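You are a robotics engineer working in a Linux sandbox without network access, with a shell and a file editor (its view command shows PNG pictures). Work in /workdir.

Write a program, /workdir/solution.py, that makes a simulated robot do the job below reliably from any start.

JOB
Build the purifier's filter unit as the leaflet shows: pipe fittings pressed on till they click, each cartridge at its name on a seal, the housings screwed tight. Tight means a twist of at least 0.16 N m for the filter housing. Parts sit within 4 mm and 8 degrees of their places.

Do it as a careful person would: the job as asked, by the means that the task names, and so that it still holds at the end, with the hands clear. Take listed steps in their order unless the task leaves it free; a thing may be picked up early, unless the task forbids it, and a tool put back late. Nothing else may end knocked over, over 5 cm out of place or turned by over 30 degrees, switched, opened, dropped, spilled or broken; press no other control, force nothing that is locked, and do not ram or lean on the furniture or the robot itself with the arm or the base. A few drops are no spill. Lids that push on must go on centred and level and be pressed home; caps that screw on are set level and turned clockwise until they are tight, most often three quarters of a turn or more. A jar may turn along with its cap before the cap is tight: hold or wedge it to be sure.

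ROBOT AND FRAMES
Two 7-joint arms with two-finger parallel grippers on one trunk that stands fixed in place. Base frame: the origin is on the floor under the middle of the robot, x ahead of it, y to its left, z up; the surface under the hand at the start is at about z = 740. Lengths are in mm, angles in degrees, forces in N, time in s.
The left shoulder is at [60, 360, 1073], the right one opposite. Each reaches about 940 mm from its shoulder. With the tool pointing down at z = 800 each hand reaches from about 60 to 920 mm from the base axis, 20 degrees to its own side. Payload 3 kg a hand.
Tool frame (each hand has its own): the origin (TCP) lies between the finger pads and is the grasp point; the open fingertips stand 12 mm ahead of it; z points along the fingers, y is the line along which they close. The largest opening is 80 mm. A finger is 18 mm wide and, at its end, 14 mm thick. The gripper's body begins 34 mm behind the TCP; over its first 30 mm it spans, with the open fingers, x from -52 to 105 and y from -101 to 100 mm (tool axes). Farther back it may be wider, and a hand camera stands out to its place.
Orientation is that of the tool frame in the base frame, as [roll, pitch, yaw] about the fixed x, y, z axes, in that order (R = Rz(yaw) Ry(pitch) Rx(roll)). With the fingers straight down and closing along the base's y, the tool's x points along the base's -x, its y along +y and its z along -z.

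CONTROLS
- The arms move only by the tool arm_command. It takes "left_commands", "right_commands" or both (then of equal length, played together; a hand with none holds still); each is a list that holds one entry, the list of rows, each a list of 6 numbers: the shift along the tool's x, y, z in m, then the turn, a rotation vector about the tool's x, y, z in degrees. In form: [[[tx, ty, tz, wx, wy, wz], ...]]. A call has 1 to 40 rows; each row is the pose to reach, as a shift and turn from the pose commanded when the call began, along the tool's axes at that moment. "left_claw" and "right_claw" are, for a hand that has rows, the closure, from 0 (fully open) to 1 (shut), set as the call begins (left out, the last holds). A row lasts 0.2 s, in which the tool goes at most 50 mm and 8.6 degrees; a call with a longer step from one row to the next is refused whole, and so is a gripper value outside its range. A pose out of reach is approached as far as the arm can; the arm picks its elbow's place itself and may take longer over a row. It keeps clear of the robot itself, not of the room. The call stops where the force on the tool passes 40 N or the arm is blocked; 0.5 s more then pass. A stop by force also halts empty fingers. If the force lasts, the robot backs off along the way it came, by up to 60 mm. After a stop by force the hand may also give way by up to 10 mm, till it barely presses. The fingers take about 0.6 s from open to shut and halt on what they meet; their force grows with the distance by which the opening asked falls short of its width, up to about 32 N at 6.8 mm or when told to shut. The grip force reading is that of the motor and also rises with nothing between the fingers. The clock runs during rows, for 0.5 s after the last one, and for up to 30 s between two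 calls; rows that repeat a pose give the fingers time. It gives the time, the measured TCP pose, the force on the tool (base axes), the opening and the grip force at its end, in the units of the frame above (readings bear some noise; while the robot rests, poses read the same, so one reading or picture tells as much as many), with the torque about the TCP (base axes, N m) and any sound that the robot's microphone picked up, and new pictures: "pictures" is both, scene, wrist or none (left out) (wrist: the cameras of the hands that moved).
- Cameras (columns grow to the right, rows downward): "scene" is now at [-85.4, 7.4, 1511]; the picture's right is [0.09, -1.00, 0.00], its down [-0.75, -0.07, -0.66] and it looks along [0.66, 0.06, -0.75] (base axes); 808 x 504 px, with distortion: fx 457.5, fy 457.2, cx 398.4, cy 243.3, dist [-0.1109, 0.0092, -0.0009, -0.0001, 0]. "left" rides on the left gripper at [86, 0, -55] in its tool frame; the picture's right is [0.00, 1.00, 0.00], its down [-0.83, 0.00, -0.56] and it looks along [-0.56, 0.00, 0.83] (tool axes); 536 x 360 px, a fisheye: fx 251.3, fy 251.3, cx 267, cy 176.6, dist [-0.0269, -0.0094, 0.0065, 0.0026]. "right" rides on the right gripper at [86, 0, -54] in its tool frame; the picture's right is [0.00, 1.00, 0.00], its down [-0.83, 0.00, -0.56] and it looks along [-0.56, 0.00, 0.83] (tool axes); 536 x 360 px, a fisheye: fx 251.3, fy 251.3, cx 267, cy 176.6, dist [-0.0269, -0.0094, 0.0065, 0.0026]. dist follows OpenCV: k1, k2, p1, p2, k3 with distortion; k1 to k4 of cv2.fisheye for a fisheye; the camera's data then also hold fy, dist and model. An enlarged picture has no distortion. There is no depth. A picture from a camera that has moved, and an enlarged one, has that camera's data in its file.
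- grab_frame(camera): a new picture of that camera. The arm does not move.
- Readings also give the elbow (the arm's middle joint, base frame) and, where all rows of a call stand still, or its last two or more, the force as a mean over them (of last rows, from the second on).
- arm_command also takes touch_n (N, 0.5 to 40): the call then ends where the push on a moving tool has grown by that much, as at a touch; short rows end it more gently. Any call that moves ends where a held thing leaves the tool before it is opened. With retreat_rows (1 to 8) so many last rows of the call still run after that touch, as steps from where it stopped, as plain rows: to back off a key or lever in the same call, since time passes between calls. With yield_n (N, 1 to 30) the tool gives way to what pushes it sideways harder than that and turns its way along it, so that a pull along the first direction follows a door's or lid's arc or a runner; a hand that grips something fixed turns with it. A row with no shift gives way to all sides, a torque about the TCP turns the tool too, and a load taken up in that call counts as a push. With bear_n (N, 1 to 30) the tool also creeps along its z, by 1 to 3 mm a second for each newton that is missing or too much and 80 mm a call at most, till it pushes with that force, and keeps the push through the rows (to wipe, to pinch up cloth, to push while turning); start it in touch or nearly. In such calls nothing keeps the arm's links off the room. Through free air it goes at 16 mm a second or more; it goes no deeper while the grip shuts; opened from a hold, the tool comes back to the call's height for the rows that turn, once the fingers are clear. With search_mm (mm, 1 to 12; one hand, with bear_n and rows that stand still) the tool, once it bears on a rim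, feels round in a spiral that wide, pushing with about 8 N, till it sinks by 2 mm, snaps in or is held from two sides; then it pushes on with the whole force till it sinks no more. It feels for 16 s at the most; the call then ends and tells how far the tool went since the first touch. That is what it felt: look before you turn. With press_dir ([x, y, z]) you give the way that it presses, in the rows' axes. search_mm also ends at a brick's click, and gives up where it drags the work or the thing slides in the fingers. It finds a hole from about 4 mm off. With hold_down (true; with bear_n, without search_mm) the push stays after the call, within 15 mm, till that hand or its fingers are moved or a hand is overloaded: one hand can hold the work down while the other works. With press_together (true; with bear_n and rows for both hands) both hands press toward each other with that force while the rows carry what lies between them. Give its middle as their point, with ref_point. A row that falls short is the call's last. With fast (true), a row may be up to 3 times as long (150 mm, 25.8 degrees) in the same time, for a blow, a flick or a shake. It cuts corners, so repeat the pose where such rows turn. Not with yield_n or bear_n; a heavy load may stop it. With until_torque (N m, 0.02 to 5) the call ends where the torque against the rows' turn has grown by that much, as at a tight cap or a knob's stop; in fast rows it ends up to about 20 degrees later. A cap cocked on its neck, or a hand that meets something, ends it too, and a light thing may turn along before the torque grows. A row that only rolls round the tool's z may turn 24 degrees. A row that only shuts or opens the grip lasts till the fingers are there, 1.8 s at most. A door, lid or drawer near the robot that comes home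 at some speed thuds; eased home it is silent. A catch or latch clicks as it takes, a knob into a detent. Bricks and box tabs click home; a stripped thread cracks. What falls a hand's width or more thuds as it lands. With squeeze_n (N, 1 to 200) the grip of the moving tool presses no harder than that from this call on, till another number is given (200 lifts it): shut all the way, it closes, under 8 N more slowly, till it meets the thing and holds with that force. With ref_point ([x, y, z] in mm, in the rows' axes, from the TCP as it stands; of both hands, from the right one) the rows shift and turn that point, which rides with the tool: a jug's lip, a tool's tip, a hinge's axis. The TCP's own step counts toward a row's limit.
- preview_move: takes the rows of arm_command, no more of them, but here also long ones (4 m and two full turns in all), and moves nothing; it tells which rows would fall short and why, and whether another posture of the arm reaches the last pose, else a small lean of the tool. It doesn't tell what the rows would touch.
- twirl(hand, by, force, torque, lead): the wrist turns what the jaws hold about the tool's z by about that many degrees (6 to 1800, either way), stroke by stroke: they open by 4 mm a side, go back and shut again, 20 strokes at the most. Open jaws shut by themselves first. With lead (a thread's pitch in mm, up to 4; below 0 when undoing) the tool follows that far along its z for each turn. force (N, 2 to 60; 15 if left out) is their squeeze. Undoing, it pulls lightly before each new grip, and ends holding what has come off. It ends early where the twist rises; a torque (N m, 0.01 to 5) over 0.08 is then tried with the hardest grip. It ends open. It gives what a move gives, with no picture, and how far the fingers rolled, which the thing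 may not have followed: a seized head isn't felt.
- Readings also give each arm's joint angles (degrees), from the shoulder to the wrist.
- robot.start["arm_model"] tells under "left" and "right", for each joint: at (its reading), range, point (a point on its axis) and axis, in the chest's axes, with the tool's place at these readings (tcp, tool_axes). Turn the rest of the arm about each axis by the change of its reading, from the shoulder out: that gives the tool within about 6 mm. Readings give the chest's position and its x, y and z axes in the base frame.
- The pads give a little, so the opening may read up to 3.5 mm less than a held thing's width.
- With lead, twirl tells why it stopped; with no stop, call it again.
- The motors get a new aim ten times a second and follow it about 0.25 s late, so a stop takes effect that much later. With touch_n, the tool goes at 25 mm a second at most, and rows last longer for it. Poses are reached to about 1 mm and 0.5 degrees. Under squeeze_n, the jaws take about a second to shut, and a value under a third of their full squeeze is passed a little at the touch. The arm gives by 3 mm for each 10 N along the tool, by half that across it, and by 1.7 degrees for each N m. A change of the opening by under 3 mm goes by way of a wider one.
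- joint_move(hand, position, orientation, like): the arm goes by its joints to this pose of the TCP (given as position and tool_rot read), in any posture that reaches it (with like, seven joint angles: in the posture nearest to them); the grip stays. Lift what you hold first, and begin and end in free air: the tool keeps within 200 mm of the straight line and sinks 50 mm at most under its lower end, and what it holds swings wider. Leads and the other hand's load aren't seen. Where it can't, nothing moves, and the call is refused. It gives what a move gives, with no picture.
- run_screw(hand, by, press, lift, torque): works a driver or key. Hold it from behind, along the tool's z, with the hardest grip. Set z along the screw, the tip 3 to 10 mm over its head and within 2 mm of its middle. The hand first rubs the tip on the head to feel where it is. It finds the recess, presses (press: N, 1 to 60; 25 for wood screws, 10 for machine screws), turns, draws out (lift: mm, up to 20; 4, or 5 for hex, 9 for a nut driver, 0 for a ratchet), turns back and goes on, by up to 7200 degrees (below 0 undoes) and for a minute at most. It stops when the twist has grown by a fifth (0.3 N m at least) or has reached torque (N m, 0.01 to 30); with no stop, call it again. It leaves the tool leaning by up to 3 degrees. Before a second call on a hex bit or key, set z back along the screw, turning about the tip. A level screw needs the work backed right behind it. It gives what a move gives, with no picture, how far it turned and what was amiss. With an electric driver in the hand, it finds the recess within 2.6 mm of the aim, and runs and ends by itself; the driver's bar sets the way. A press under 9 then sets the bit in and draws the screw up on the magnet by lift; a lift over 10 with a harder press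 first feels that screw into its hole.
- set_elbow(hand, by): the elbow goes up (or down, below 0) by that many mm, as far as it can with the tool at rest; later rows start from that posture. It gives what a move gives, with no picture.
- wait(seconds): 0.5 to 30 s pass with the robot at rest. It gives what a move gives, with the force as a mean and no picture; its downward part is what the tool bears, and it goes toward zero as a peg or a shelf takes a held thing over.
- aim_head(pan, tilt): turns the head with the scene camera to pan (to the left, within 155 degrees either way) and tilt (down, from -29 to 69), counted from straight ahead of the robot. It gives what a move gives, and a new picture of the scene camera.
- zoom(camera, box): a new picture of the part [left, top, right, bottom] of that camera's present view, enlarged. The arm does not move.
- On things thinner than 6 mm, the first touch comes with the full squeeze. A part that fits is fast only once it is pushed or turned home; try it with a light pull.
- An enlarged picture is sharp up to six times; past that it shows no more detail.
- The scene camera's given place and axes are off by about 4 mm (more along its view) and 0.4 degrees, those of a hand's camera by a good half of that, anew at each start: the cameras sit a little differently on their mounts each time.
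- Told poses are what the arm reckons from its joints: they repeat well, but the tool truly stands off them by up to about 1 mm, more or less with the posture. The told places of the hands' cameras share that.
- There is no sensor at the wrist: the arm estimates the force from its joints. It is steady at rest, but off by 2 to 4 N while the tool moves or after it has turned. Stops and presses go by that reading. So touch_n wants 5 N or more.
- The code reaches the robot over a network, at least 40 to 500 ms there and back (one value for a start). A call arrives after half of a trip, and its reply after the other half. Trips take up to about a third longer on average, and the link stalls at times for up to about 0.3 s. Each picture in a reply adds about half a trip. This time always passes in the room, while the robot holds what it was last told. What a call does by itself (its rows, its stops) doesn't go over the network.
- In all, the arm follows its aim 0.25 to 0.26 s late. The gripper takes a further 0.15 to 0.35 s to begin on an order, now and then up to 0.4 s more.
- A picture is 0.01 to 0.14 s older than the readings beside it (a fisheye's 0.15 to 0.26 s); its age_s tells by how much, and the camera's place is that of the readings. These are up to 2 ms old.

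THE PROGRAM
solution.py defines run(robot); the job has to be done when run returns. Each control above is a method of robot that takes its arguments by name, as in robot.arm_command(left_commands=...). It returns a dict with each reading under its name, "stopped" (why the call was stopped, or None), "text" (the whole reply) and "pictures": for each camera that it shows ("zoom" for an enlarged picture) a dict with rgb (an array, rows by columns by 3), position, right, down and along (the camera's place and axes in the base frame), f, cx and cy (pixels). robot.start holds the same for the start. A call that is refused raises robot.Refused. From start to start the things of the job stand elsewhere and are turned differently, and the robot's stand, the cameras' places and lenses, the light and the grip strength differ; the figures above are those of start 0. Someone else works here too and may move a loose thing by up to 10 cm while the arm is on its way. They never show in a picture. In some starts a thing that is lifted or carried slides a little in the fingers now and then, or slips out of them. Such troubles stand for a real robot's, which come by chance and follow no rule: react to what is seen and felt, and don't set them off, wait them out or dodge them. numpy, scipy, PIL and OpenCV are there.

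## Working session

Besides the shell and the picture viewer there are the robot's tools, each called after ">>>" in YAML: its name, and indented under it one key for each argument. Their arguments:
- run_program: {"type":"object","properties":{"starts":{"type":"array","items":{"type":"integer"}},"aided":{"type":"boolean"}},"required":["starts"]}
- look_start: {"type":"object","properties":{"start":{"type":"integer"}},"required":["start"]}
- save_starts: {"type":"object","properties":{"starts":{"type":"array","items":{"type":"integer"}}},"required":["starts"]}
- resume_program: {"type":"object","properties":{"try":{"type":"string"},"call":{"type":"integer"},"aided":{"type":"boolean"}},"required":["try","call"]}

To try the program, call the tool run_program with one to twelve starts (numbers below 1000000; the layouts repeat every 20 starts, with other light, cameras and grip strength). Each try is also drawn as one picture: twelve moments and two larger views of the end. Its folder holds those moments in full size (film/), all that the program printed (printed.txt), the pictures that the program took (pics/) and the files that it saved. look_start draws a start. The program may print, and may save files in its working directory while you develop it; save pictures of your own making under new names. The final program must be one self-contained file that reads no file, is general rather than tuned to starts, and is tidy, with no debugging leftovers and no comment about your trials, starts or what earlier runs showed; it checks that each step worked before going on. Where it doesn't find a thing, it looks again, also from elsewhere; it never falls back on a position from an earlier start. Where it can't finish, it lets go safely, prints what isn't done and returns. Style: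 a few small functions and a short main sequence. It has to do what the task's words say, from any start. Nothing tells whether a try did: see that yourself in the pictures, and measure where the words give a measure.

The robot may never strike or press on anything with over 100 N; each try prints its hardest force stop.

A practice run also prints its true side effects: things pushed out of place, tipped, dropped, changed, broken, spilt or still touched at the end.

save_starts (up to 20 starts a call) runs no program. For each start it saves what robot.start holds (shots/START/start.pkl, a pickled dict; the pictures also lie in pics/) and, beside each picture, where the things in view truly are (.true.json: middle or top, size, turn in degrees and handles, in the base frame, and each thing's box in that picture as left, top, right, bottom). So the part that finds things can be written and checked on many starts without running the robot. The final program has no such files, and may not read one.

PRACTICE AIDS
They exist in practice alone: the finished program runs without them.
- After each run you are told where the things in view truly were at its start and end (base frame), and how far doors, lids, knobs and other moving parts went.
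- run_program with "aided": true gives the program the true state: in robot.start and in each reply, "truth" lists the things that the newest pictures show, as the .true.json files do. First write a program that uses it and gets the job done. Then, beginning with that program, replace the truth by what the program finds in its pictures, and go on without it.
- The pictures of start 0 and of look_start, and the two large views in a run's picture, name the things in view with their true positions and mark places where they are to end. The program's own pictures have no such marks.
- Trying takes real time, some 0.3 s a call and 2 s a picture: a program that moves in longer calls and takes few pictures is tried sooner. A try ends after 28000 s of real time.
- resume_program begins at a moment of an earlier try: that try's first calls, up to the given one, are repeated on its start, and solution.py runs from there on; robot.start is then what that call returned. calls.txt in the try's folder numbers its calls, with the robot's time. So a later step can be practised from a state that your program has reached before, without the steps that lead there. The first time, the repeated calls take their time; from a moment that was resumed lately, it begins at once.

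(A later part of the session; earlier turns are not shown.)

```bash
cd /workdir/dev; wc -l p*.py hook.py; cat build.sh; cat hook.py; cat p5_arm.py
```

```text
  270 p1_geometry.py
  225 p2_vision.py
  171 p3_finding.py
  213 p4_world.py
  168 p5_arm.py
  221 p6_planning.py
  140 p7_work.py
  268 p8_handling.py
  148 p9_steps.py
   75 hook.py
 1899 total
#!/bin/bash
cd /workdir; cat dev/p[1-9]_*.py > solution.py
if [ -n "$1" ]; then sed "s/__LIMIT__/$1/" dev/hook.py >> solution.py; fi
python3 -c "import solution" && wc -l solution.py


# ---- development hook (not part of the final program)
import pickle, time, traceback
T0=time.time(); REAL=3000; LOG=[]; NOTES=[]
np.set_printoptions(precision=2,suppress=True,linewidth=200)
class Spy:
    def __init__(s,r): s._r=r; s.start=r.start; s.Refused=r.Refused; s.n=0; s.truth=r.start.get('truth',[]); s.t=0; s.bench=None
    def __getattr__(s,name):
        def call(**kw):
            b=s.bench; state=None
            if time.time()-T0>REAL: raise Done
            if name=='zoom' and b:
                w=b.world; state=dict(base=w.base,leaflet=w.leaflet,parts=[(p.kind.name,p.pose,p.seat) for p in w.parts],arms={a.side:(a.pose,a.gap,a.load and (a.load.kind.name,a.load.pose),a.eye,a.camera.gain) for a in b.arms},head=(b.head_error,b.head.gain),where=[f.name for f in traceback.extract_stack()][-6:-2])
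            r=getattr(s._r,name)(**kw); s.n+=1; s.t=r.get('t',s.t)
            if 'truth' in r and r.get('pictures'): s.truth=r['truth']
            LOG.append((s.n,name,kw,{k:v for k,v in r.items() if k!='pictures'},state))
            if name=='arm_command' and (r['stopped'] or 'heard' in r['text']):
                h='left' if 'left_commands' in kw else 'right'
                say('  call',{k:v for k,v in kw.items() if 'commands' not in k and k!='press_dir'},r[h+'_position'],r[h+'_wrist_force'],r[h+'_finger_gap'],(r['stopped'] or '')[:75],re.findall('heard:.*',r['text']))
            return r
        return call
import builtins
def say(*a):
    with open('dev.txt','a') as f: builtins.print('[%d %.0fs]'%(SPY.n,SPY.t),*a,file=f)
def print(*a):
    say(*a)
    if len(a)>1 and isinstance(a[1],Exception) and not isinstance(a[1],Setback): builtins.print(traceback.format_exc())
    if not str(a[0]).startswith(('fitted','  ')): builtins.print(SPY.n,*a)
def true_near(name,pose):
    c=[t for t in SPY.truth if name.split()[0] in t['name']]
    return min(c,key=lambda t:np.hypot(*(pose[:2,3]-t['centre'][:2]))) if c else None
def wrapfn(name,after=None,before=None):
    f=globals()[name]
    def g(*a,**k):
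        if before: before(*a,**k)
        r=f(*a,**k)
        if after: after(r,*a,**k)
        return r
    globals()[name]=g
def b_close(bench,plan): say('PICK',plan.part.kind.name,plan.arm.side,plan.part.pose[:2,3].round(),'->',plan.goal[:3,3].round(),'grip %.0f/%.0f'%(plan.grip.pose[2,3],plan.grip.width),'cost %.0f tilt %.0f yaw %.0f->%.0f'%(plan.cost,np.degrees(np.arcsin(np.clip(-(plan.part.pose@plan.grip.pose)[2,0],-1,1))),bearing((plan.part.pose@plan.grip.pose)[:,1])-90,bearing((plan.goal@plan.grip.pose)[:,1])-90))
def a_close(r,bench,plan):
    t=true_near(plan.part.kind.name,plan.part.pose); say('  gripped gap',plan.arm.gap,t and ('err',(plan.part.pose[:2,3]-t['centre'][:2]).round(1)))
def a_load(r,arm,view):
    P=arm.pose@arm.load.pose; t=true_near(arm.load.kind.name,P); c=apply(P,[0,0,arm.load.kind.shape.top/2]); P[2,2]=max(P[2,2],-1)
    say('  load',arm.load.pose[:3,3],'tilt %.1f sup %.2f'%(np.degrees(np.arccos(min(1,P[2,2]))),r),t and ('err',(c-t['centre']).round(1),'true tilt',t['tilt']))
def a_line(r,bench,arm,*a,**k):
    t=true_near('base',bench.world.base); B=bench.world.base
    say('  lined up',r[:3,3],t and ('base err',(B[:3,3]-[*t['centre'][:2],740]).round(1),round(wrap(bearing(B[:,0])-t['yaw']),1)))
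def a_push(r,arm,tool,*a): say('  pushed',(arm.pose-tool)[:3,3],arm.heard)
wrapfn('close_in',a_close,b_close); wrapfn('measure_load',a_load); wrapfn('line_up',a_line); wrapfn('push_on',a_push)
def a_guess(r,w,guess,views):
    p=guess.part; t=true_near(p.kind.name,shift(*p.middle)); say('  GUESS',p.kind.name,round(guess.score,2),p.middle.round(),'lean %.0f'%leaning(p.kind,p.pose),t and ('err',(p.middle-t['centre']).round(1),t['tilt']))
_sg=World.settle_guess
def sg(w,guess,views):
    s0=guess.score; _sg(w,guess,views); say('  level 1',round(s0,2)); a_guess(None,w,guess,views)
World.settle_guess=sg
_fg=World.forget
def fg(w,part): say('  FORGET',part.kind.name,part.middle.round()); _fg(w,part)
World.forget=fg
_run=run; _init=Bench.__init__
def init(s,robot): _init(s,robot); robot.bench=s
Bench.__init__=init
def run(robot):
    global SPY
    SPY=Spy(robot); t=time.time()
    try: _run(SPY)
    except Done: pass
    finally:
        pickle.dump(LOG,open('log.pkl','wb')); say('end; real',round(time.time()-t),'cpu',round(time.process_time()))
class Done(BaseException): pass
LIMIT=__LIMIT__
def b_inst(bench,kind,seat):
    if len(bench.world.parts)-len(bench.world.loose())>=LIMIT: raise Done
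wrapfn('install',None,b_inst)


# ---------------------------------------------------------------- the arms

class Setback(Exception):
    """A step did not work out; the work goes on after a new look."""


def rows_from(start, poses):
    """The poses as command rows, each turn counted on from the one before."""
    rows, last = [], np.zeros(3)
    for step in (inverse(start) @ pose for pose in poses):
        short = rotvec(step)
        long = short * (1 - 360 / max(np.linalg.norm(short), 1e-6))
        last = min(short, long, key=lambda way: np.linalg.norm(way - last))
        rows.append([*(step[:3, 3] / 1000), *last])
    return np.round(rows, 6).tolist()


class Arm:
    def __init__(self, robot, side):
        self.robot, self.side, self.reply = robot, side, robot.start
        self.outward = 1 if side == 'left' else -1
        self.shoulder = np.array([60, 360 * self.outward, 1073])
        self.home = shift(330, 600 * self.outward, 1050) @ pointing_down()
        self.camera, self.heard = Camera(robot, side), ''
        self.load, self.width = None, 0.0
        self.eye = inverse(self.pose) @ camera_pose(self.camera.lens)

    @property
    def pose(self):
        pose = shift(*self.reply[self.side + '_position'])
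        angles = self.reply[self.side + '_tool_rot']
        pose[:3, :3] = Rotation.from_euler('xyz', angles, degrees=True).as_matrix()
        return pose

    @property
    def yaw(self):
        return bearing(self.pose[:, 1]) - 90

    @property
    def gap(self):
        return self.reply[self.side + '_finger_gap']

    @property
    def grip(self):
        return Grip(inverse(self.load.pose), self.width)

    def holds(self):
        return self.gap > 4

    def screens(self):
        hand = [(finger_shape(round(self.gap)), self.pose), (PALM, self.pose)]
        return hand + ([(self.load.kind.shape, self.pose @ self.load.pose)] if self.load else [])

    def wrist(self, pose):
        """Where the wrist stands for this tool pose."""
        axis = pose[:3, 2]
        point = pose[:3, 3] - 207 * axis
        out = np.cross(axis, np.cross(point - self.shoulder, axis))
        return point - 88 * out / np.linalg.norm(out)

    def stretch(self, pose):
        return np.linalg.norm(self.wrist(pose) - self.shoulder)

    def middle_yaw(self, pose):
        """The yaw that leaves the last joint in the middle of its range at this place."""
        return bearing(pose[:3, 3] - self.shoulder) - 45 * self.outward

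    def twist(self, pose):
        return wrap(bearing(pose[:3, 1]) - 90 - self.middle_yaw(pose))

    def reaches(self, pose, spare=0):
        return 280 < self.stretch(pose) < 726 - spare and abs(self.twist(pose)) < 152 - spare

    def path(self, start, end, step, angle=7.5):
        """Evenly spaced poses up to the end, turning the way round that the wrist allows."""
        first, last = (self.middle_yaw(pose) + self.twist(pose) for pose in (start, end))
        lean = rotvec(inverse(turn(z=-first) @ start) @ turn(z=-last) @ end)
        way = end[:3, 3] - start[:3, 3]
        count = max(np.linalg.norm(way) / step, (abs(last - first) + np.linalg.norm(lean)) / angle)
        poses = []
        for share in np.linspace(0, 1, int(count) + 2)[1:]:
            poses.append(turn(z=share * (last - first)) @ start @ turn(*(share * lean)))
            poses[-1][:3, 3] = start[:3, 3] + share * way
        return poses

    def can_follow(self, waypoints):
        """Asks the robot whether the arm could go through these poses."""
        poses = [pose for start, end in zip([self.pose] + waypoints, waypoints)
                 for pose in self.path(start, end, 500, 60)]
        reply = self.robot.preview_move(**{self.side + '_commands': [rows_from(self.pose, poses)]})
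        return 'every row is in reach' in reply['text']

    def follow(self, poses, gap=None, **options):
        """Goes through the poses; returns why the arm stopped early, or None."""
        if gap is not None:
            options[self.side + '_claw'] = float(np.clip(1 - gap / 80, 0, 1))
        for first in range(0, len(poses), 24):
            rows = rows_from(self.pose, poses[first:first + 24])
            self.reply = self.robot.arm_command(**{self.side + '_commands': [rows]}, **options)
            self.heard += ' '.join(re.findall('heard:.*', self.reply['text']))
            if self.reply['stopped']:
                break
        return self.reply['stopped']

    def go(self, *waypoints, step=45, **options):
        """Goes through the waypoints and makes sure that it got there."""
        for _ in range(2):
            poses = [pose for start, end in zip((self.pose,) + waypoints, waypoints)
                     for pose in self.path(start, end, step)]
            if self.follow(poses + poses[-1:], **options):
                raise Setback(self.reply['stopped'])
            waypoints, miss = waypoints[-1:], inverse(self.pose) @ waypoints[-1]
            if np.linalg.norm(miss[:3, 3]) < 2 and np.linalg.norm(rotvec(miss)) < 1.5:
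                return
        raise Setback('the arm fell short')

    def feel(self, goal, force=7):
        """Goes slowly toward the goal until it touches something; says whether it did."""
        return bool(self.follow(self.path(self.pose, goal, 5), touch_n=force))

    def press(self, force, rows=6, **options):
        """Pushes straight down with this force."""
        down = (-self.pose[2, :3]).tolist()
        return self.follow([self.pose] * rows, bear_n=force, press_dir=down, **options)

    def roll(self, angle, step, **options):
        """Turns the hand about its own axis, clockwise as seen from behind it."""
        angles = np.linspace(0, angle, int(abs(angle) / step) + 2)[1:]
        return self.follow([self.pose @ turn(z=share) for share in angles], **options)

    def askew(self):
        """Whether the elbow has wandered aside, which brings the shoulder near its limits."""
        return abs(self.reply[self.side + '_joint angles'][2]) > 40

    def unwind(self):
        """Takes up the posture of the start again; the tool ends where it is."""
        self.reply = self.robot.joint_move(
            hand=self.side, position=self.reply[self.side + '_position'],
            orientation=self.reply[self.side + '_tool_rot'],
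            like=self.robot.start[self.side + '_joint angles'])

    def set_gap(self, gap):
        self.follow([self.pose], gap=gap)

    def squeeze(self):
        """Shuts the fingers; a stop by force halts them, so they are told again."""
        for _ in range(3):
            if not self.follow([self.pose], gap=0):
                return
        raise Setback('the fingers do not shut')

    def look(self, points):
        """An enlarged picture that holds these points."""
        lens, local = self.camera.lens, apply(inverse(self.pose @ self.eye), points)
        off = np.hypot(local[:, :1], local[:, 1:2]) + 1e-6
        pixels = lens['f'] * np.arctan2(off, local[:, 2:]) * local[:, :2] / off
        half = np.clip(np.ptp(pixels, axis=0).max() / 2 + 12, 45, 165)
        middle = (pixels.min(0) + pixels.max(0)) / 2 + (lens['cx'], lens['cy'])
        middle = np.clip(middle, half, np.array(lens['rgb'].shape[1::-1]) - half)
        return self.camera.take(np.r_[middle - half, middle + half]).placed(self.pose @ self.eye)

    def calibrate(self):
        """Finds the camera's true place on the open hand; returns the wide view that it used."""
        view = self.look(apply(self.pose, block([10], [-62, 62], [-20, 90])))
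        self.eye = shift(*mount_error(view.placed(self.eye), 80)) @ self.eye
        return view.placed(self.pose @ self.eye)
```

```bash
cd /workdir/dev; cat p9_steps.py
```

```text
# ---------------------------------------------------------------- the steps of the job

def push_on(arm, tool, force, slack):
    """Presses the held part down its pin or post, feeling for the hole if it stays too high."""
    arm.feel(shift(z=-1) @ tool, 6)
    arm.press(force)
    if arm.pose[2, 3] - tool[2, 3] > slack:
        arm.press(force, search_mm=4)
    if arm.pose[2, 3] - tool[2, 3] > slack:
        raise Setback('the part does not go on')


def click_home(arm, tool):
    """Makes sure that a fitting has clicked and stays fast when the fingers open.

    One that has tipped in the fingers rights itself on its pin, and is then pressed again.
    """
    def fast():
        return arm.heard.rfind('snap') > arm.heard.rfind('pop')

    for _ in range(4):
        arm.set_gap(arm.width + 8)
        if fast():
            return
        arm.go(shift(z=1.5) @ tool, step=5)
        arm.squeeze()
        arm.press(20)
    if not fast():
        raise Setback('no click was heard')


def is_seated(world, part, view, screens):
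    """Whether the view shows the part all the way down on its seat."""
    shape, screens = part.kind.shape, world.things(part) + screens
    pose, support = fit([(view, shape)], part.pose, [1, 1, 5, 0, 0, 0], 6, screens=screens)
    print('   seat', part.kind.name, (inverse(part.pose) @ pose)[:3, 3].round(1), round(support, 2))
    return support > 0.4 and pose[2, 3] - part.pose[2, 3] < 5


def install(bench, kind, seat):
    """Brings a part of this kind to its seat and presses it on; returns the part."""
    world, plan = bench.world, plan_fitting(bench, kind, seat)
    arm, goal = plan.arm, inverse(world.base) @ plan.goal
    pick_up(bench, plan)
    entry = (POST_TOP if kind is SEAL or kind in CARTRIDGES else BOSS_TOP) - seat[2, 3]
    tool = line_up(bench, arm, goal, entry + 7, on_base=True)
    arm.heard = ''
    push_on(arm, tool, 20 if kind in FITTINGS else 7, 10 if kind is HOUSING else 3.5)
    if apart(arm.pose, tool) > 3:
        dragged = shift(*(arm.pose - tool)[:2, 3])
        world.move_base(dragged @ world.base)
        tool = dragged @ tool
    if kind in FITTINGS:
        click_home(arm, tool)
    part, view = let_go(bench, arm, goal)
    world.fit_base(view, arm.screens(), world.base, 3, part.middle) or world.find_base(view, arm.screens())
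    if kind in [SEAL] + CARTRIDGES and not is_seated(world, part, view, arm.screens()):
        world.parts.remove(part)
        raise Setback(f'the {kind.name} is not on its seat')
    return part


def turn_till_tight(arm, cap):
    """Turns a cap clockwise, stroke by stroke, until it resists twice running."""
    resisted, width = False, HOUSING.grips[0].width
    for _ in range(12):
        over = shift(*cap[:2, 3], max(arm.pose[2, 3], cap[2, 3]) + 0.5)
        arm.set_gap(width + 10)
        arm.go(over @ pointing_down(arm.yaw), step=10)
        if (arm.twist(arm.pose) < -60 or not resisted) and arm.roll(arm.twist(arm.pose) - 140, 22):
            raise Setback('the hand met something while turning back')
        arm.squeeze()
        if abs(arm.gap - width) > 4:
            raise Setback('the fingers missed the cap')
        start = arm.twist(arm.pose)
        stopped = bool(arm.roll(start + 140, 15, bear_n=6, until_torque=0.3))
        if stopped and resisted and start - arm.twist(arm.pose) < 40:
            return
        resisted = stopped
    raise Setback('the housing does not get tight')


def screw_tight(bench, part):
    """Screws down a housing that has been set on its thread."""
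    world, grip = bench.world, HOUSING.grips[0]
    arm = min(upright_arms(bench, part.pose, 722), key=lambda arm: apart(arm.pose, part.pose), default=None)
    if arm is None:
        pull_base(bench, 45)
        raise Setback('the housing was out of reach')
    over = shift(*apply(part.pose, grip.pose[:3, 3])) @ pointing_down(arm.yaw)
    if apart(arm.pose, over) > 30:
        bench.travel(arm, over, gap=grip.width + FINGER_ROOM)
        check_base(world, arm, arm.look(around(part.pose, 120)), part.pose[:3, 3])
    cap = part.pose @ grip.pose
    arm.go(shift(*cap[:2, 3], arm.pose[2, 3]) @ pointing_down(arm.yaw), step=15)
    arm.feel(raised(arm.pose, cap[2, 3] + THREAD), 8)
    turn_till_tight(arm, cap)
    arm.set_gap(grip.width + FINGER_ROOM)
    arm.go(shift(z=30) @ arm.pose, step=15)
    view = arm.look(np.vstack([around(part.pose, 50), corners(BOWL, part.pose)]))
    world.fit_base(view, arm.screens(), world.base, 3, part.middle)
    if not is_seated(world, part, view, arm.screens()):
        raise Setback('the housing is not all the way down')


def persist(bench, step, *arguments):
    """Does a step, and again after each setback, several times at most."""
    world = bench.world
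    for world.setbacks in range(10):
        try:
            recover(bench)
            if world.leaflet is None:
                bench.first_survey()
            if world.setbacks:
                bench.find_all()
            restore_order(bench)
            return step(bench, *arguments)
        except Exception as setback:
            print('setback:', setback)
    raise Setback('too many setbacks')


def withdraw(bench):
    """Sets down what is still held, and takes the hands clear."""
    for _ in range(4):
        try:
            recover(bench)
            return bench.park(bench.arms)
        except Exception as setback:
            print('setback:', setback)


def run(robot):
    bench = Bench(robot)
    to_do = [(kind, seat) for kind in KINDS for seat in kind.seats]
    try:
        persist(bench, fetch_base)
        while to_do:
            part = persist(bench, install, *to_do[0])
            if part.kind is HOUSING:
                persist(bench, screw_tight, part)
            print('fitted:', to_do.pop(0)[0].name)
    except Setback as setback:
        print(f'stopped ({setback}); not fitted:', ', '.join(kind.name for kind, _ in to_do))
    finally:
        withdraw(bench)
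```

```bash
cd /workdir/dev; cat p6_planning.py p7_work.py
```

```text
# ---------------------------------------------------------------- choosing grasps and ways

TILTS = (0, 15, -15, 30, -30, 40, -40, 50, -50)
FINGER_ROOM, MARGIN, BLOCKED = 12, 4, 100
FOREARM = Shape([lathe((-65, 35), (-35, 68), (35, 68), (65, 35))])


@dataclass
class Stance:
    """A tool pose for gripping a part, with its cost and the loose parts that are in its way."""
    cost: float = np.inf
    tool: np.ndarray = None
    blockers: list = ()


@dataclass
class Plan:
    """How one arm takes a part to a goal."""
    cost: float = np.inf
    arm: Arm = None
    part: Part = None
    grip: Grip = None
    goal: np.ndarray = None
    blockers: list = ()


def upright_grips(kind, grips, tilts):
    """Groups of grips on an upright part, from each side that it allows, each group with its cost."""
    yaws = range(0, 360, 180 if kind.period else 15)
    for grip, tilt in product(grips, tilts):
        tips = 12 * np.cos(np.radians(tilt)) + 9 * np.sin(np.radians(abs(tilt)))
        place = raised(grip.pose, max(grip.pose[2, 3], kind.ledge + tips + 1.5))
        poses = [place @ pointing_down(yaw, tilt) @ shift(z=-grip.short) for yaw in yaws]
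        yield abs(tilt) + 35 * grips.index(grip), [Grip(pose, grip.width) for pose in poses]


def holds_on(part):
    """Yields the cost, a level frame and the width for each way of closing on a fallen part.

    The kind's own holds come first; any grip around the middle serves to get it out of a corner.
    """
    kind = part.kind
    for hold, offset in product(kind.holds, range(0, 360, 20)):
        place = part.pose @ hold.pose
        line = place[:3, 1] if kind.period else np.cross(place[:3, 2], [0, 0, 1])
        frame = shift(*place[:3, 3]) @ turn(z=bearing(line) - 90 + offset)
        along = abs(frame[:3, 1] @ place[:3, :3]).clip(0, 1)
        skew = np.degrees(np.arccos(along[1]) if kind.period else np.arcsin(along[2]))
        if skew < 28:
            yield 20 * round(skew / 7), frame, hold.width
    for offset, aside in product(range(0, 360, 15), (0, -7, 7)):
        frame = shift(*part.middle) @ turn(z=bearing(part.pose[:, 2]) + offset)
        span = apply(inverse(frame) @ part.pose, kind.shape.corners)[:, 1]
        if np.ptp(span) < 73:
            cost = 300 + 5 * abs(aside) + 30 * (offset % 90 > 0)
            yield cost, frame @ shift(aside, (span.min() + span.max()) / 2), np.ptp(span)


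def fallen_grips(part):
    """Groups of grips on a fallen part, with the fingers closing level, each group with its cost."""
    floor, groups = lowest(part.kind.shape, part.pose) + 1.5, {}
    for (cost, frame, width), tilt, lift in product(holds_on(part), (0, -20, 20, -35, -50), (0, 5, 10, 16)):
        tool = frame @ pointing_down(0, tilt)
        tool = shift(z=lift + max(0, floor - lowest(finger_shape(0), tool))) @ tool
        if tool[2, 3] - frame[2, 3] < 11 + min(width, part.kind.shape.high[1] * 2) / 6:
            key = cost + abs(tilt) / 4 + 5 * lift, tilt, cost < 300 and width
            groups.setdefault(key, []).append(Grip(inverse(part.pose) @ tool, width))
    return [(key[0], groups[key]) for key in sorted(groups)]


def landings(kind, grip):
    """The best two ways to leave a held part on the floor at the origin, with their costs.

    It is to stand upright, or nearly so; failing that it is laid flat, to be gripped anew.
    """
    options = []
    for tilt in range(-70, 71):
        pose = resting(kind.shape, pointing_down(0, tilt) @ inverse(grip.pose))
        tool, lean = pose @ grip.pose, leaning(kind, pose)
        drop = max(0, 0.5 - lowest(finger_shape(0), tool), MARGIN + 2 - lowest(HAND, tool))
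        if drop < 10 and (lean < 20 or abs(lean - 90) < 30):
            cost = 3 * lean if lean < 20 else 150 + 2 * apply(pose, kind.shape.centre)[2]
            options.append((cost + 4 * drop + abs(tilt) / 4, tilt, shift(z=drop) @ pose))
    options.sort(key=lambda option: option[0])
    others = [option for option in options if abs(option[1]) < abs(options[0][1]) - 10]
    return [(cost, pose) for cost, _, pose in options[:1] + others[:1]]


def onto(seat, kind):
    """The goals at which a part sits on this seat, whatever the grip."""
    return lambda grip: [(0, seat @ turn(z=yaw)) for yaw in range(0, 360, kind.period or 15)]


def onto_table(spots, kind):
    """The goals on these spots of the table that a given grip allows."""
    return lambda grip: [(cost, spot @ turn(z=yaw) @ pose) for cost, pose in landings(kind, grip)
                         for spot in spots for yaw in range(0, 360, 30)]


def hover_height(world, tool, hanging=12):
    """The height from which the hand, and what hangs so far below it, pass over every part."""
    tops = [corners(part.kind.shape, part.pose)[:, 2].max() for part in world.parts]
    return max(tops + [TABLE + BOWL.top]) + 18 + max(hanging, tool[2, 3] - lowest(HAND, tool))


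def limbs(arm, tool, gap):
    """The shapes and poses of the fingers, the hand and the forearm."""
    wrist = arm.wrist(tool)
    inward = (arm.shoulder - wrist) / arm.stretch(tool)
    return [(finger_shape(round(gap)), shift(z=MARGIN) @ tool), (HAND, tool)] + [
        (FOREARM, shift(*(wrist + inward * along))) for along in (0, 90, 180)]


def room(bodies, shape, pose):
    """How far a thing stays from the nearest of these bodies."""
    return -max(overlap(shape, pose, *body) for body in bodies)


def rate(world, arm, part, pose, grip, margin=MARGIN):
    """The stance that grips the part at this pose; it costs more near things, limits and past bumps.

    After setbacks the costs are shuffled, so that other ways get their turn.
    """
    tool = pose @ grip.pose
    hover = raised(tool, hover_height(world, tool, tool[2, 3] - lowest(part.kind.shape, pose)))
    if not (arm.reaches(tool, margin) and arm.reaches(hover, margin)):
        return Stance()
    bodies = limbs(arm, tool, grip.width + FINGER_ROOM)
    bodies += [(finger_shape(round(grip.width) - 4), bodies[0][1])] if margin <= 0 else []
    rooms = [room(bodies, *thing) for thing in world.things(part, *world.loose())]
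    if min(rooms + [lowest(*body) - TABLE for body in bodies[:2]]) < margin:
        return Stance()
    others = [other for other in world.loose() if other is not part]
    rooms = [room(bodies, other.kind.shape, other.pose) for other in others] + rooms
    blockers = [other for other, left in zip(others, rooms) if left < margin]
    hand = np.vstack([apply(place, shape.skin[::4]) for shape, place in bodies[:2]])
    strange = np.clip(1 - (hand[:, 2] - TABLE) / 150, 0, 1) * ~world.clear[world.cell(hand)]
    screens = [(other.kind.shape, other.pose) for other in world.parts
               if other not in [part] + blockers and 30 < apart(other.pose, pose) < 130]
    view = View(np.empty((400, 400)), shift(z=25) @ tool @ arm.eye, 200, (200, 200))
    bumps = sum(apart(tool @ shift(z=-60), old @ shift(z=-60)) < 30 for old in world.bumps)
    cost = (BLOCKED * (len(blockers) + 4 * bumps) + 1.5 * (18 - np.clip(min(rooms), MARGIN, 18))
            + 600 * strange.mean() + 50 * (1 - in_sight(view, part.kind.shape, pose, screens))
            + 4 * (arm.twist(tool) / 100) ** 2 + np.interp(arm.stretch(tool), [660, 705, 725], [0, 10, 110]))
    return Stance(cost + 25 * world.setbacks * world.dice.random(), tool, blockers)


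def cheapest(options, default):
    return min(options, key=lambda option: option.cost, default=default)


def best_goal(world, arm, part, grip, goals):
    """The cheapest stance that leaves the part at one of the (cost, pose) goals."""
    best = Stance()
    for cost, pose in goals:
        stance = rate(world, arm, part, pose, grip) if cost < best.cost else Stance()
        best = cheapest([best, replace(stance, cost=stance.cost + cost)], best)
    return best


def plan_move(world, arms, part, grips, goals):
    """Ways for one arm to take the part by one of the grips to one of the goals for that grip."""
    plans, margin = [], 0 if part.astray else MARGIN
    for (extra, group), arm in product(grips, arms):
        limit = cheapest(plans, Plan()).cost + 20 - extra
        if limit < 20 or room([(HAND, group[0].pose)], part.kind.shape, np.eye(4)) < 3:
            continue
        picks = [(rate(world, arm, part, part.pose, grip, margin), grip) for grip in group]
        for pick, grip in sorted(picks, key=lambda entry: entry[0].cost)[:1 if len(group) > 4 else 2]:
            place = best_goal(world, arm, part, grip, goals(grip)) if pick.cost < limit else Stance()
            if place.cost < np.inf:
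                cost = pick.cost + place.cost + extra + 0.03 * apart(pick.tool, place.tool)
                goal = place.tool @ inverse(grip.pose)
                plans.append(Plan(cost, arm, part, grip, goal, pick.blockers + place.blockers))
    return plans


def free_spots(world, arms, part, avoid=()):
    """A few places on bare table that both arms reach, as far as can be from all other things."""
    space = 10 * ndimage.distance_transform_edt(world.clear.reshape(world.side, -1)).ravel()
    for shape, pose in world.things(part) + list(avoid):
        away = cKDTree(apply(pose, shape.skin)[:, :2]).query(world.spots[:, :2])[0]
        space = np.minimum(space, away + (25 if shape.top < 40 else 0))
    far = np.max([np.hypot(*(world.spots - arm.shoulder)[:, :2].T) for arm in arms], 0)
    merit = np.minimum(space, 140) - 0.5 * np.maximum(far - 690, 0)
    merit[(space < part.kind.shape.high[0] + 42) | (world.spots[:, 0] < 320)] = -np.inf
    poses = []
    while len(poses) < 3 and merit.max() > -np.inf:
        best = world.spots[merit.argmax()]
        poses.append(shift(*best))
        merit[np.linalg.norm(world.spots - best, axis=1) < 90] = -np.inf
    return poses


def passing_height(world, arm, tool, skyline):
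    """How high the tool has to be here: an empty hand stays high, a part just clears things."""
    def bodies(pose):
        load = [(arm.load.kind.shape, pose @ arm.load.pose)] if arm.load else []
        return limbs(arm, pose, arm.gap if load else 80) + load

    height = hover_height(world, tool)
    if arm.load:
        points = np.vstack([apply(pose, shape.skin) for shape, pose in bodies(tool)])
        height = tool[2, 3] + 18 + (skyline[world.cell(points)] - points[:, 2]).max()
    while (world.leaflet is not None and height < 1200
           and room(bodies(raised(tool, height)), LEAFLET, world.leaflet) < 8):
        height += 20
    return height


def route(world, arm, goal):
    """Waypoints up, across and to over the goal; the corners are given twice, to keep them sharp."""
    skyline = world.skyline()
    start, end = (raised(pose, max(pose[2, 3], passing_height(world, arm, pose, skyline)))
                  for pose in (arm.pose, goal))
    poses = [start] + arm.path(start, end, 30)
    heights = [max(pose[2, 3], passing_height(world, arm, pose, skyline)) for pose in poses]
    poses = list(map(raised, poses, ndimage.maximum_filter1d(heights, 3)))
    return poses[:1] + poses + poses[-1:] + [end]


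# ---------------------------------------------------------------- looking around

def around(pose, radius):
    return apply(shift(*pose[:3, 3]), ring(radius, count=8))


class Bench:
    """The arms and the head camera, and what is known of the table."""

    def __init__(self, robot):
        self.robot, self.world, self.head = robot, World(), Camera(robot, 'scene')
        self.arms = [Arm(robot, side) for side in ('left', 'right')]
        self.head_error, self.wide_view = np.eye(4), None

    def park(self, arms):
        for arm in arms:
            if np.linalg.norm(arm.pose[:3, 3] - arm.home[:3, 3]) > 10:
                arm.go(*route(self.world, arm, arm.home), gap=None if arm.load else 80)
                if arm.askew() and not arm.load:
                    arm.unwind()

    def travel(self, arm, goal, gap=None):
        self.park(other for other in self.arms if other is not arm)
        arm.go(*route(self.world, arm, goal), gap=gap)

    def overview(self, reach=390):
        """The head camera's picture of the table around the base, with the arms out of the way."""
        self.park(self.arms)
        lens, middle = self.head.lens, self.world.base[1, 3]
        view = View(lens['rgb'], camera_pose(lens), lens['f'], (lens['cx'], lens['cy']))
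        pixels = view.project(np.array([[x, middle + y, z] for y in (-reach, reach)
                                        for x, z in ((300, TABLE), (960, TABLE + 130))]))
        view = self.head.take(np.r_[pixels.min(0), pixels.max(0)])
        return view.placed(self.head_error @ view.pose)

    def first_survey(self):
        """Finds the base and the leaflet, and puts the three cameras in agreement."""
        world = self.world
        self.park(self.arms)
        middle = np.outer([0.27, 0.73], self.head.lens['rgb'].shape[1::-1]).ravel()
        for pan in (0, 25, -25):
            self.robot.aim_head(pan=pan, tilt=46)
            if world.find_base(self.head.take(middle)):
                break
        else:
            raise Setback('the base is not in sight')
        self.head.lens = self.robot.aim_head(pan=bearing(world.base[:, 3]), tilt=50)['pictures']['scene']
        for arm in self.arms:
            self.travel(arm, shift(-150, 60 * arm.outward, 250) @ shift(*world.base[:3, 3]) @ pointing_down())
            world.find_base(arm.calibrate(), arm.screens())
        base, view = world.base, self.overview()
        world.find_base(view)
        self.head_error = shift(*(base - world.base)[:3, 3])
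        view = view.placed(self.head_error @ view.pose)
        world.base, world.leaflet = base, find_leaflet(view, base)
        world.discover(view, [])
        world.map_table(view)
        self.wide_view = self.overview(600)

    def viewpoints(self, points):
        """Yields the arms and poses for a look from above, each with which of the points would show."""
        world = self.world
        places = world.base[:3, 3] + block((-250, -120, 0, 100), range(-500, 501, 100), [250])
        for place, yaw, arm in product(places[world.clear[world.cell(places)]], range(0, 360, 90), self.arms):
            tool = shift(*place) @ pointing_down(yaw)
            if arm.reaches(tool, 10) and room(limbs(arm, tool, 80), LEAFLET, world.leaflet) > 15:
                view = View(np.empty((400, 400)), tool @ arm.eye, 300, (200, 200))
                screens = world.things() + [(finger_shape(80), tool), (PALM, tool)]
                yield arm, tool, unhidden(view, points, screens)

    def sweep(self):
        """Yields views with their screens: the head's, then the hands' of what the head can't see."""
        world, view = self.world, self.overview()
        if not world.find_base(view):
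            raise Setback('the base is not in sight')
        yield view, []
        spots = np.vstack(world.ground(25, world.clear))
        spots = spots[np.abs(spots - world.base[:3, 3]).max(1) <= 400]
        spots = spots[np.all([shape.depth(apply(inverse(pose), spots + [0, 0, 8])) < -7
                              for shape, pose in world.things()], 0)]
        spots = spots[:, None] + ring(10, 8, count=4)
        unseen = spots[~unhidden(view, spots.reshape(-1, 3), world.things()).reshape(-1, 4).all(1)]
        for _ in range(10):
            options = [(arm, tool, shown.reshape(-1, 4).all(1))
                       for arm, tool, shown in self.viewpoints(unseen.reshape(-1, 3))]
            arm, tool, shown = max(options, key=lambda option: option[2].sum())
            if shown.any():
                self.travel(arm, tool, gap=80)
                yield arm.look(unseen[shown].reshape(-1, 3)), arm.screens()
            unseen = unseen[~shown] if shown.any() and not shown.all() else spots

    def circle(self, part):
        """Views of the place where a part may lie, from three sides."""
        def merit(arm, tool, shown):
            way = (tool @ arm.eye)[:3, 3] - part.middle
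            cosines = [(view.eye - part.middle) @ way / np.linalg.norm(view.eye - part.middle) for view in views]
            spread = np.degrees(np.arccos(min(1, max(cosines, default=0) / np.linalg.norm(way))))
            return 100 * shown.mean() + min(spread, 45) - np.linalg.norm(way) / 8 - apart(arm.pose, tool) / 60

        shape, views = part.kind.shape, []
        options = list(self.viewpoints(apply(part.pose, shape.core)))
        for _ in range(3):
            arm, tool, _ = max(options, key=lambda option: merit(*option))
            self.travel(arm, tool, gap=80)
            views.append(arm.look(part.middle + ring(shape.radius + 30, count=8)))
        return views

    def follow_up(self, guesses, promising, enough):
        """Looks closely at the most promising guesses, and takes those that are good enough."""
        world = self.world
        for guess in sorted(guesses, key=lambda guess: -guess.score)[:8]:
            if guess.part.kind in world.missing() and guess.part not in world.parts:
                if guess.eye is not None and guess.score > promising:
                    world.settle_guess(guess, self.circle(guess.part))
                others = [(part.kind.shape, part.pose) for part in world.parts]
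                if guess.eye is None and guess.score > enough and world.intrusion(guess.part, others) < 9:
                    world.parts.append(guess.part)

    def find_all(self):
        """Finds the missing parts; after a setback, also those that have fallen or rolled away."""
        world, guesses, seen = self.world, [], []
        for view, screens in self.sweep():
            seen.append((view, screens))
            world.review(view, screens)
            if world.setbacks:
                world.add_guesses(guesses, view, screens, world.clear)
                self.follow_up(guesses, 0.62, 0.62)
            if not world.missing():
                return
        self.follow_up(guesses, 0.3, 0.62)
        if world.missing() and world.setbacks:
            wide = self.overview(600)
            for view, screens in seen + [(wide, [])]:
                world.add_guesses(guesses, view, screens, world.changes(self.wide_view, wide))
            self.follow_up(guesses, 0.3, 0.62)
        self.follow_up(guesses, 1.0, 0.42)
        if world.missing():
            raise Setback('not found: ' + ', '.join(kind.name for kind in world.missing()))
```

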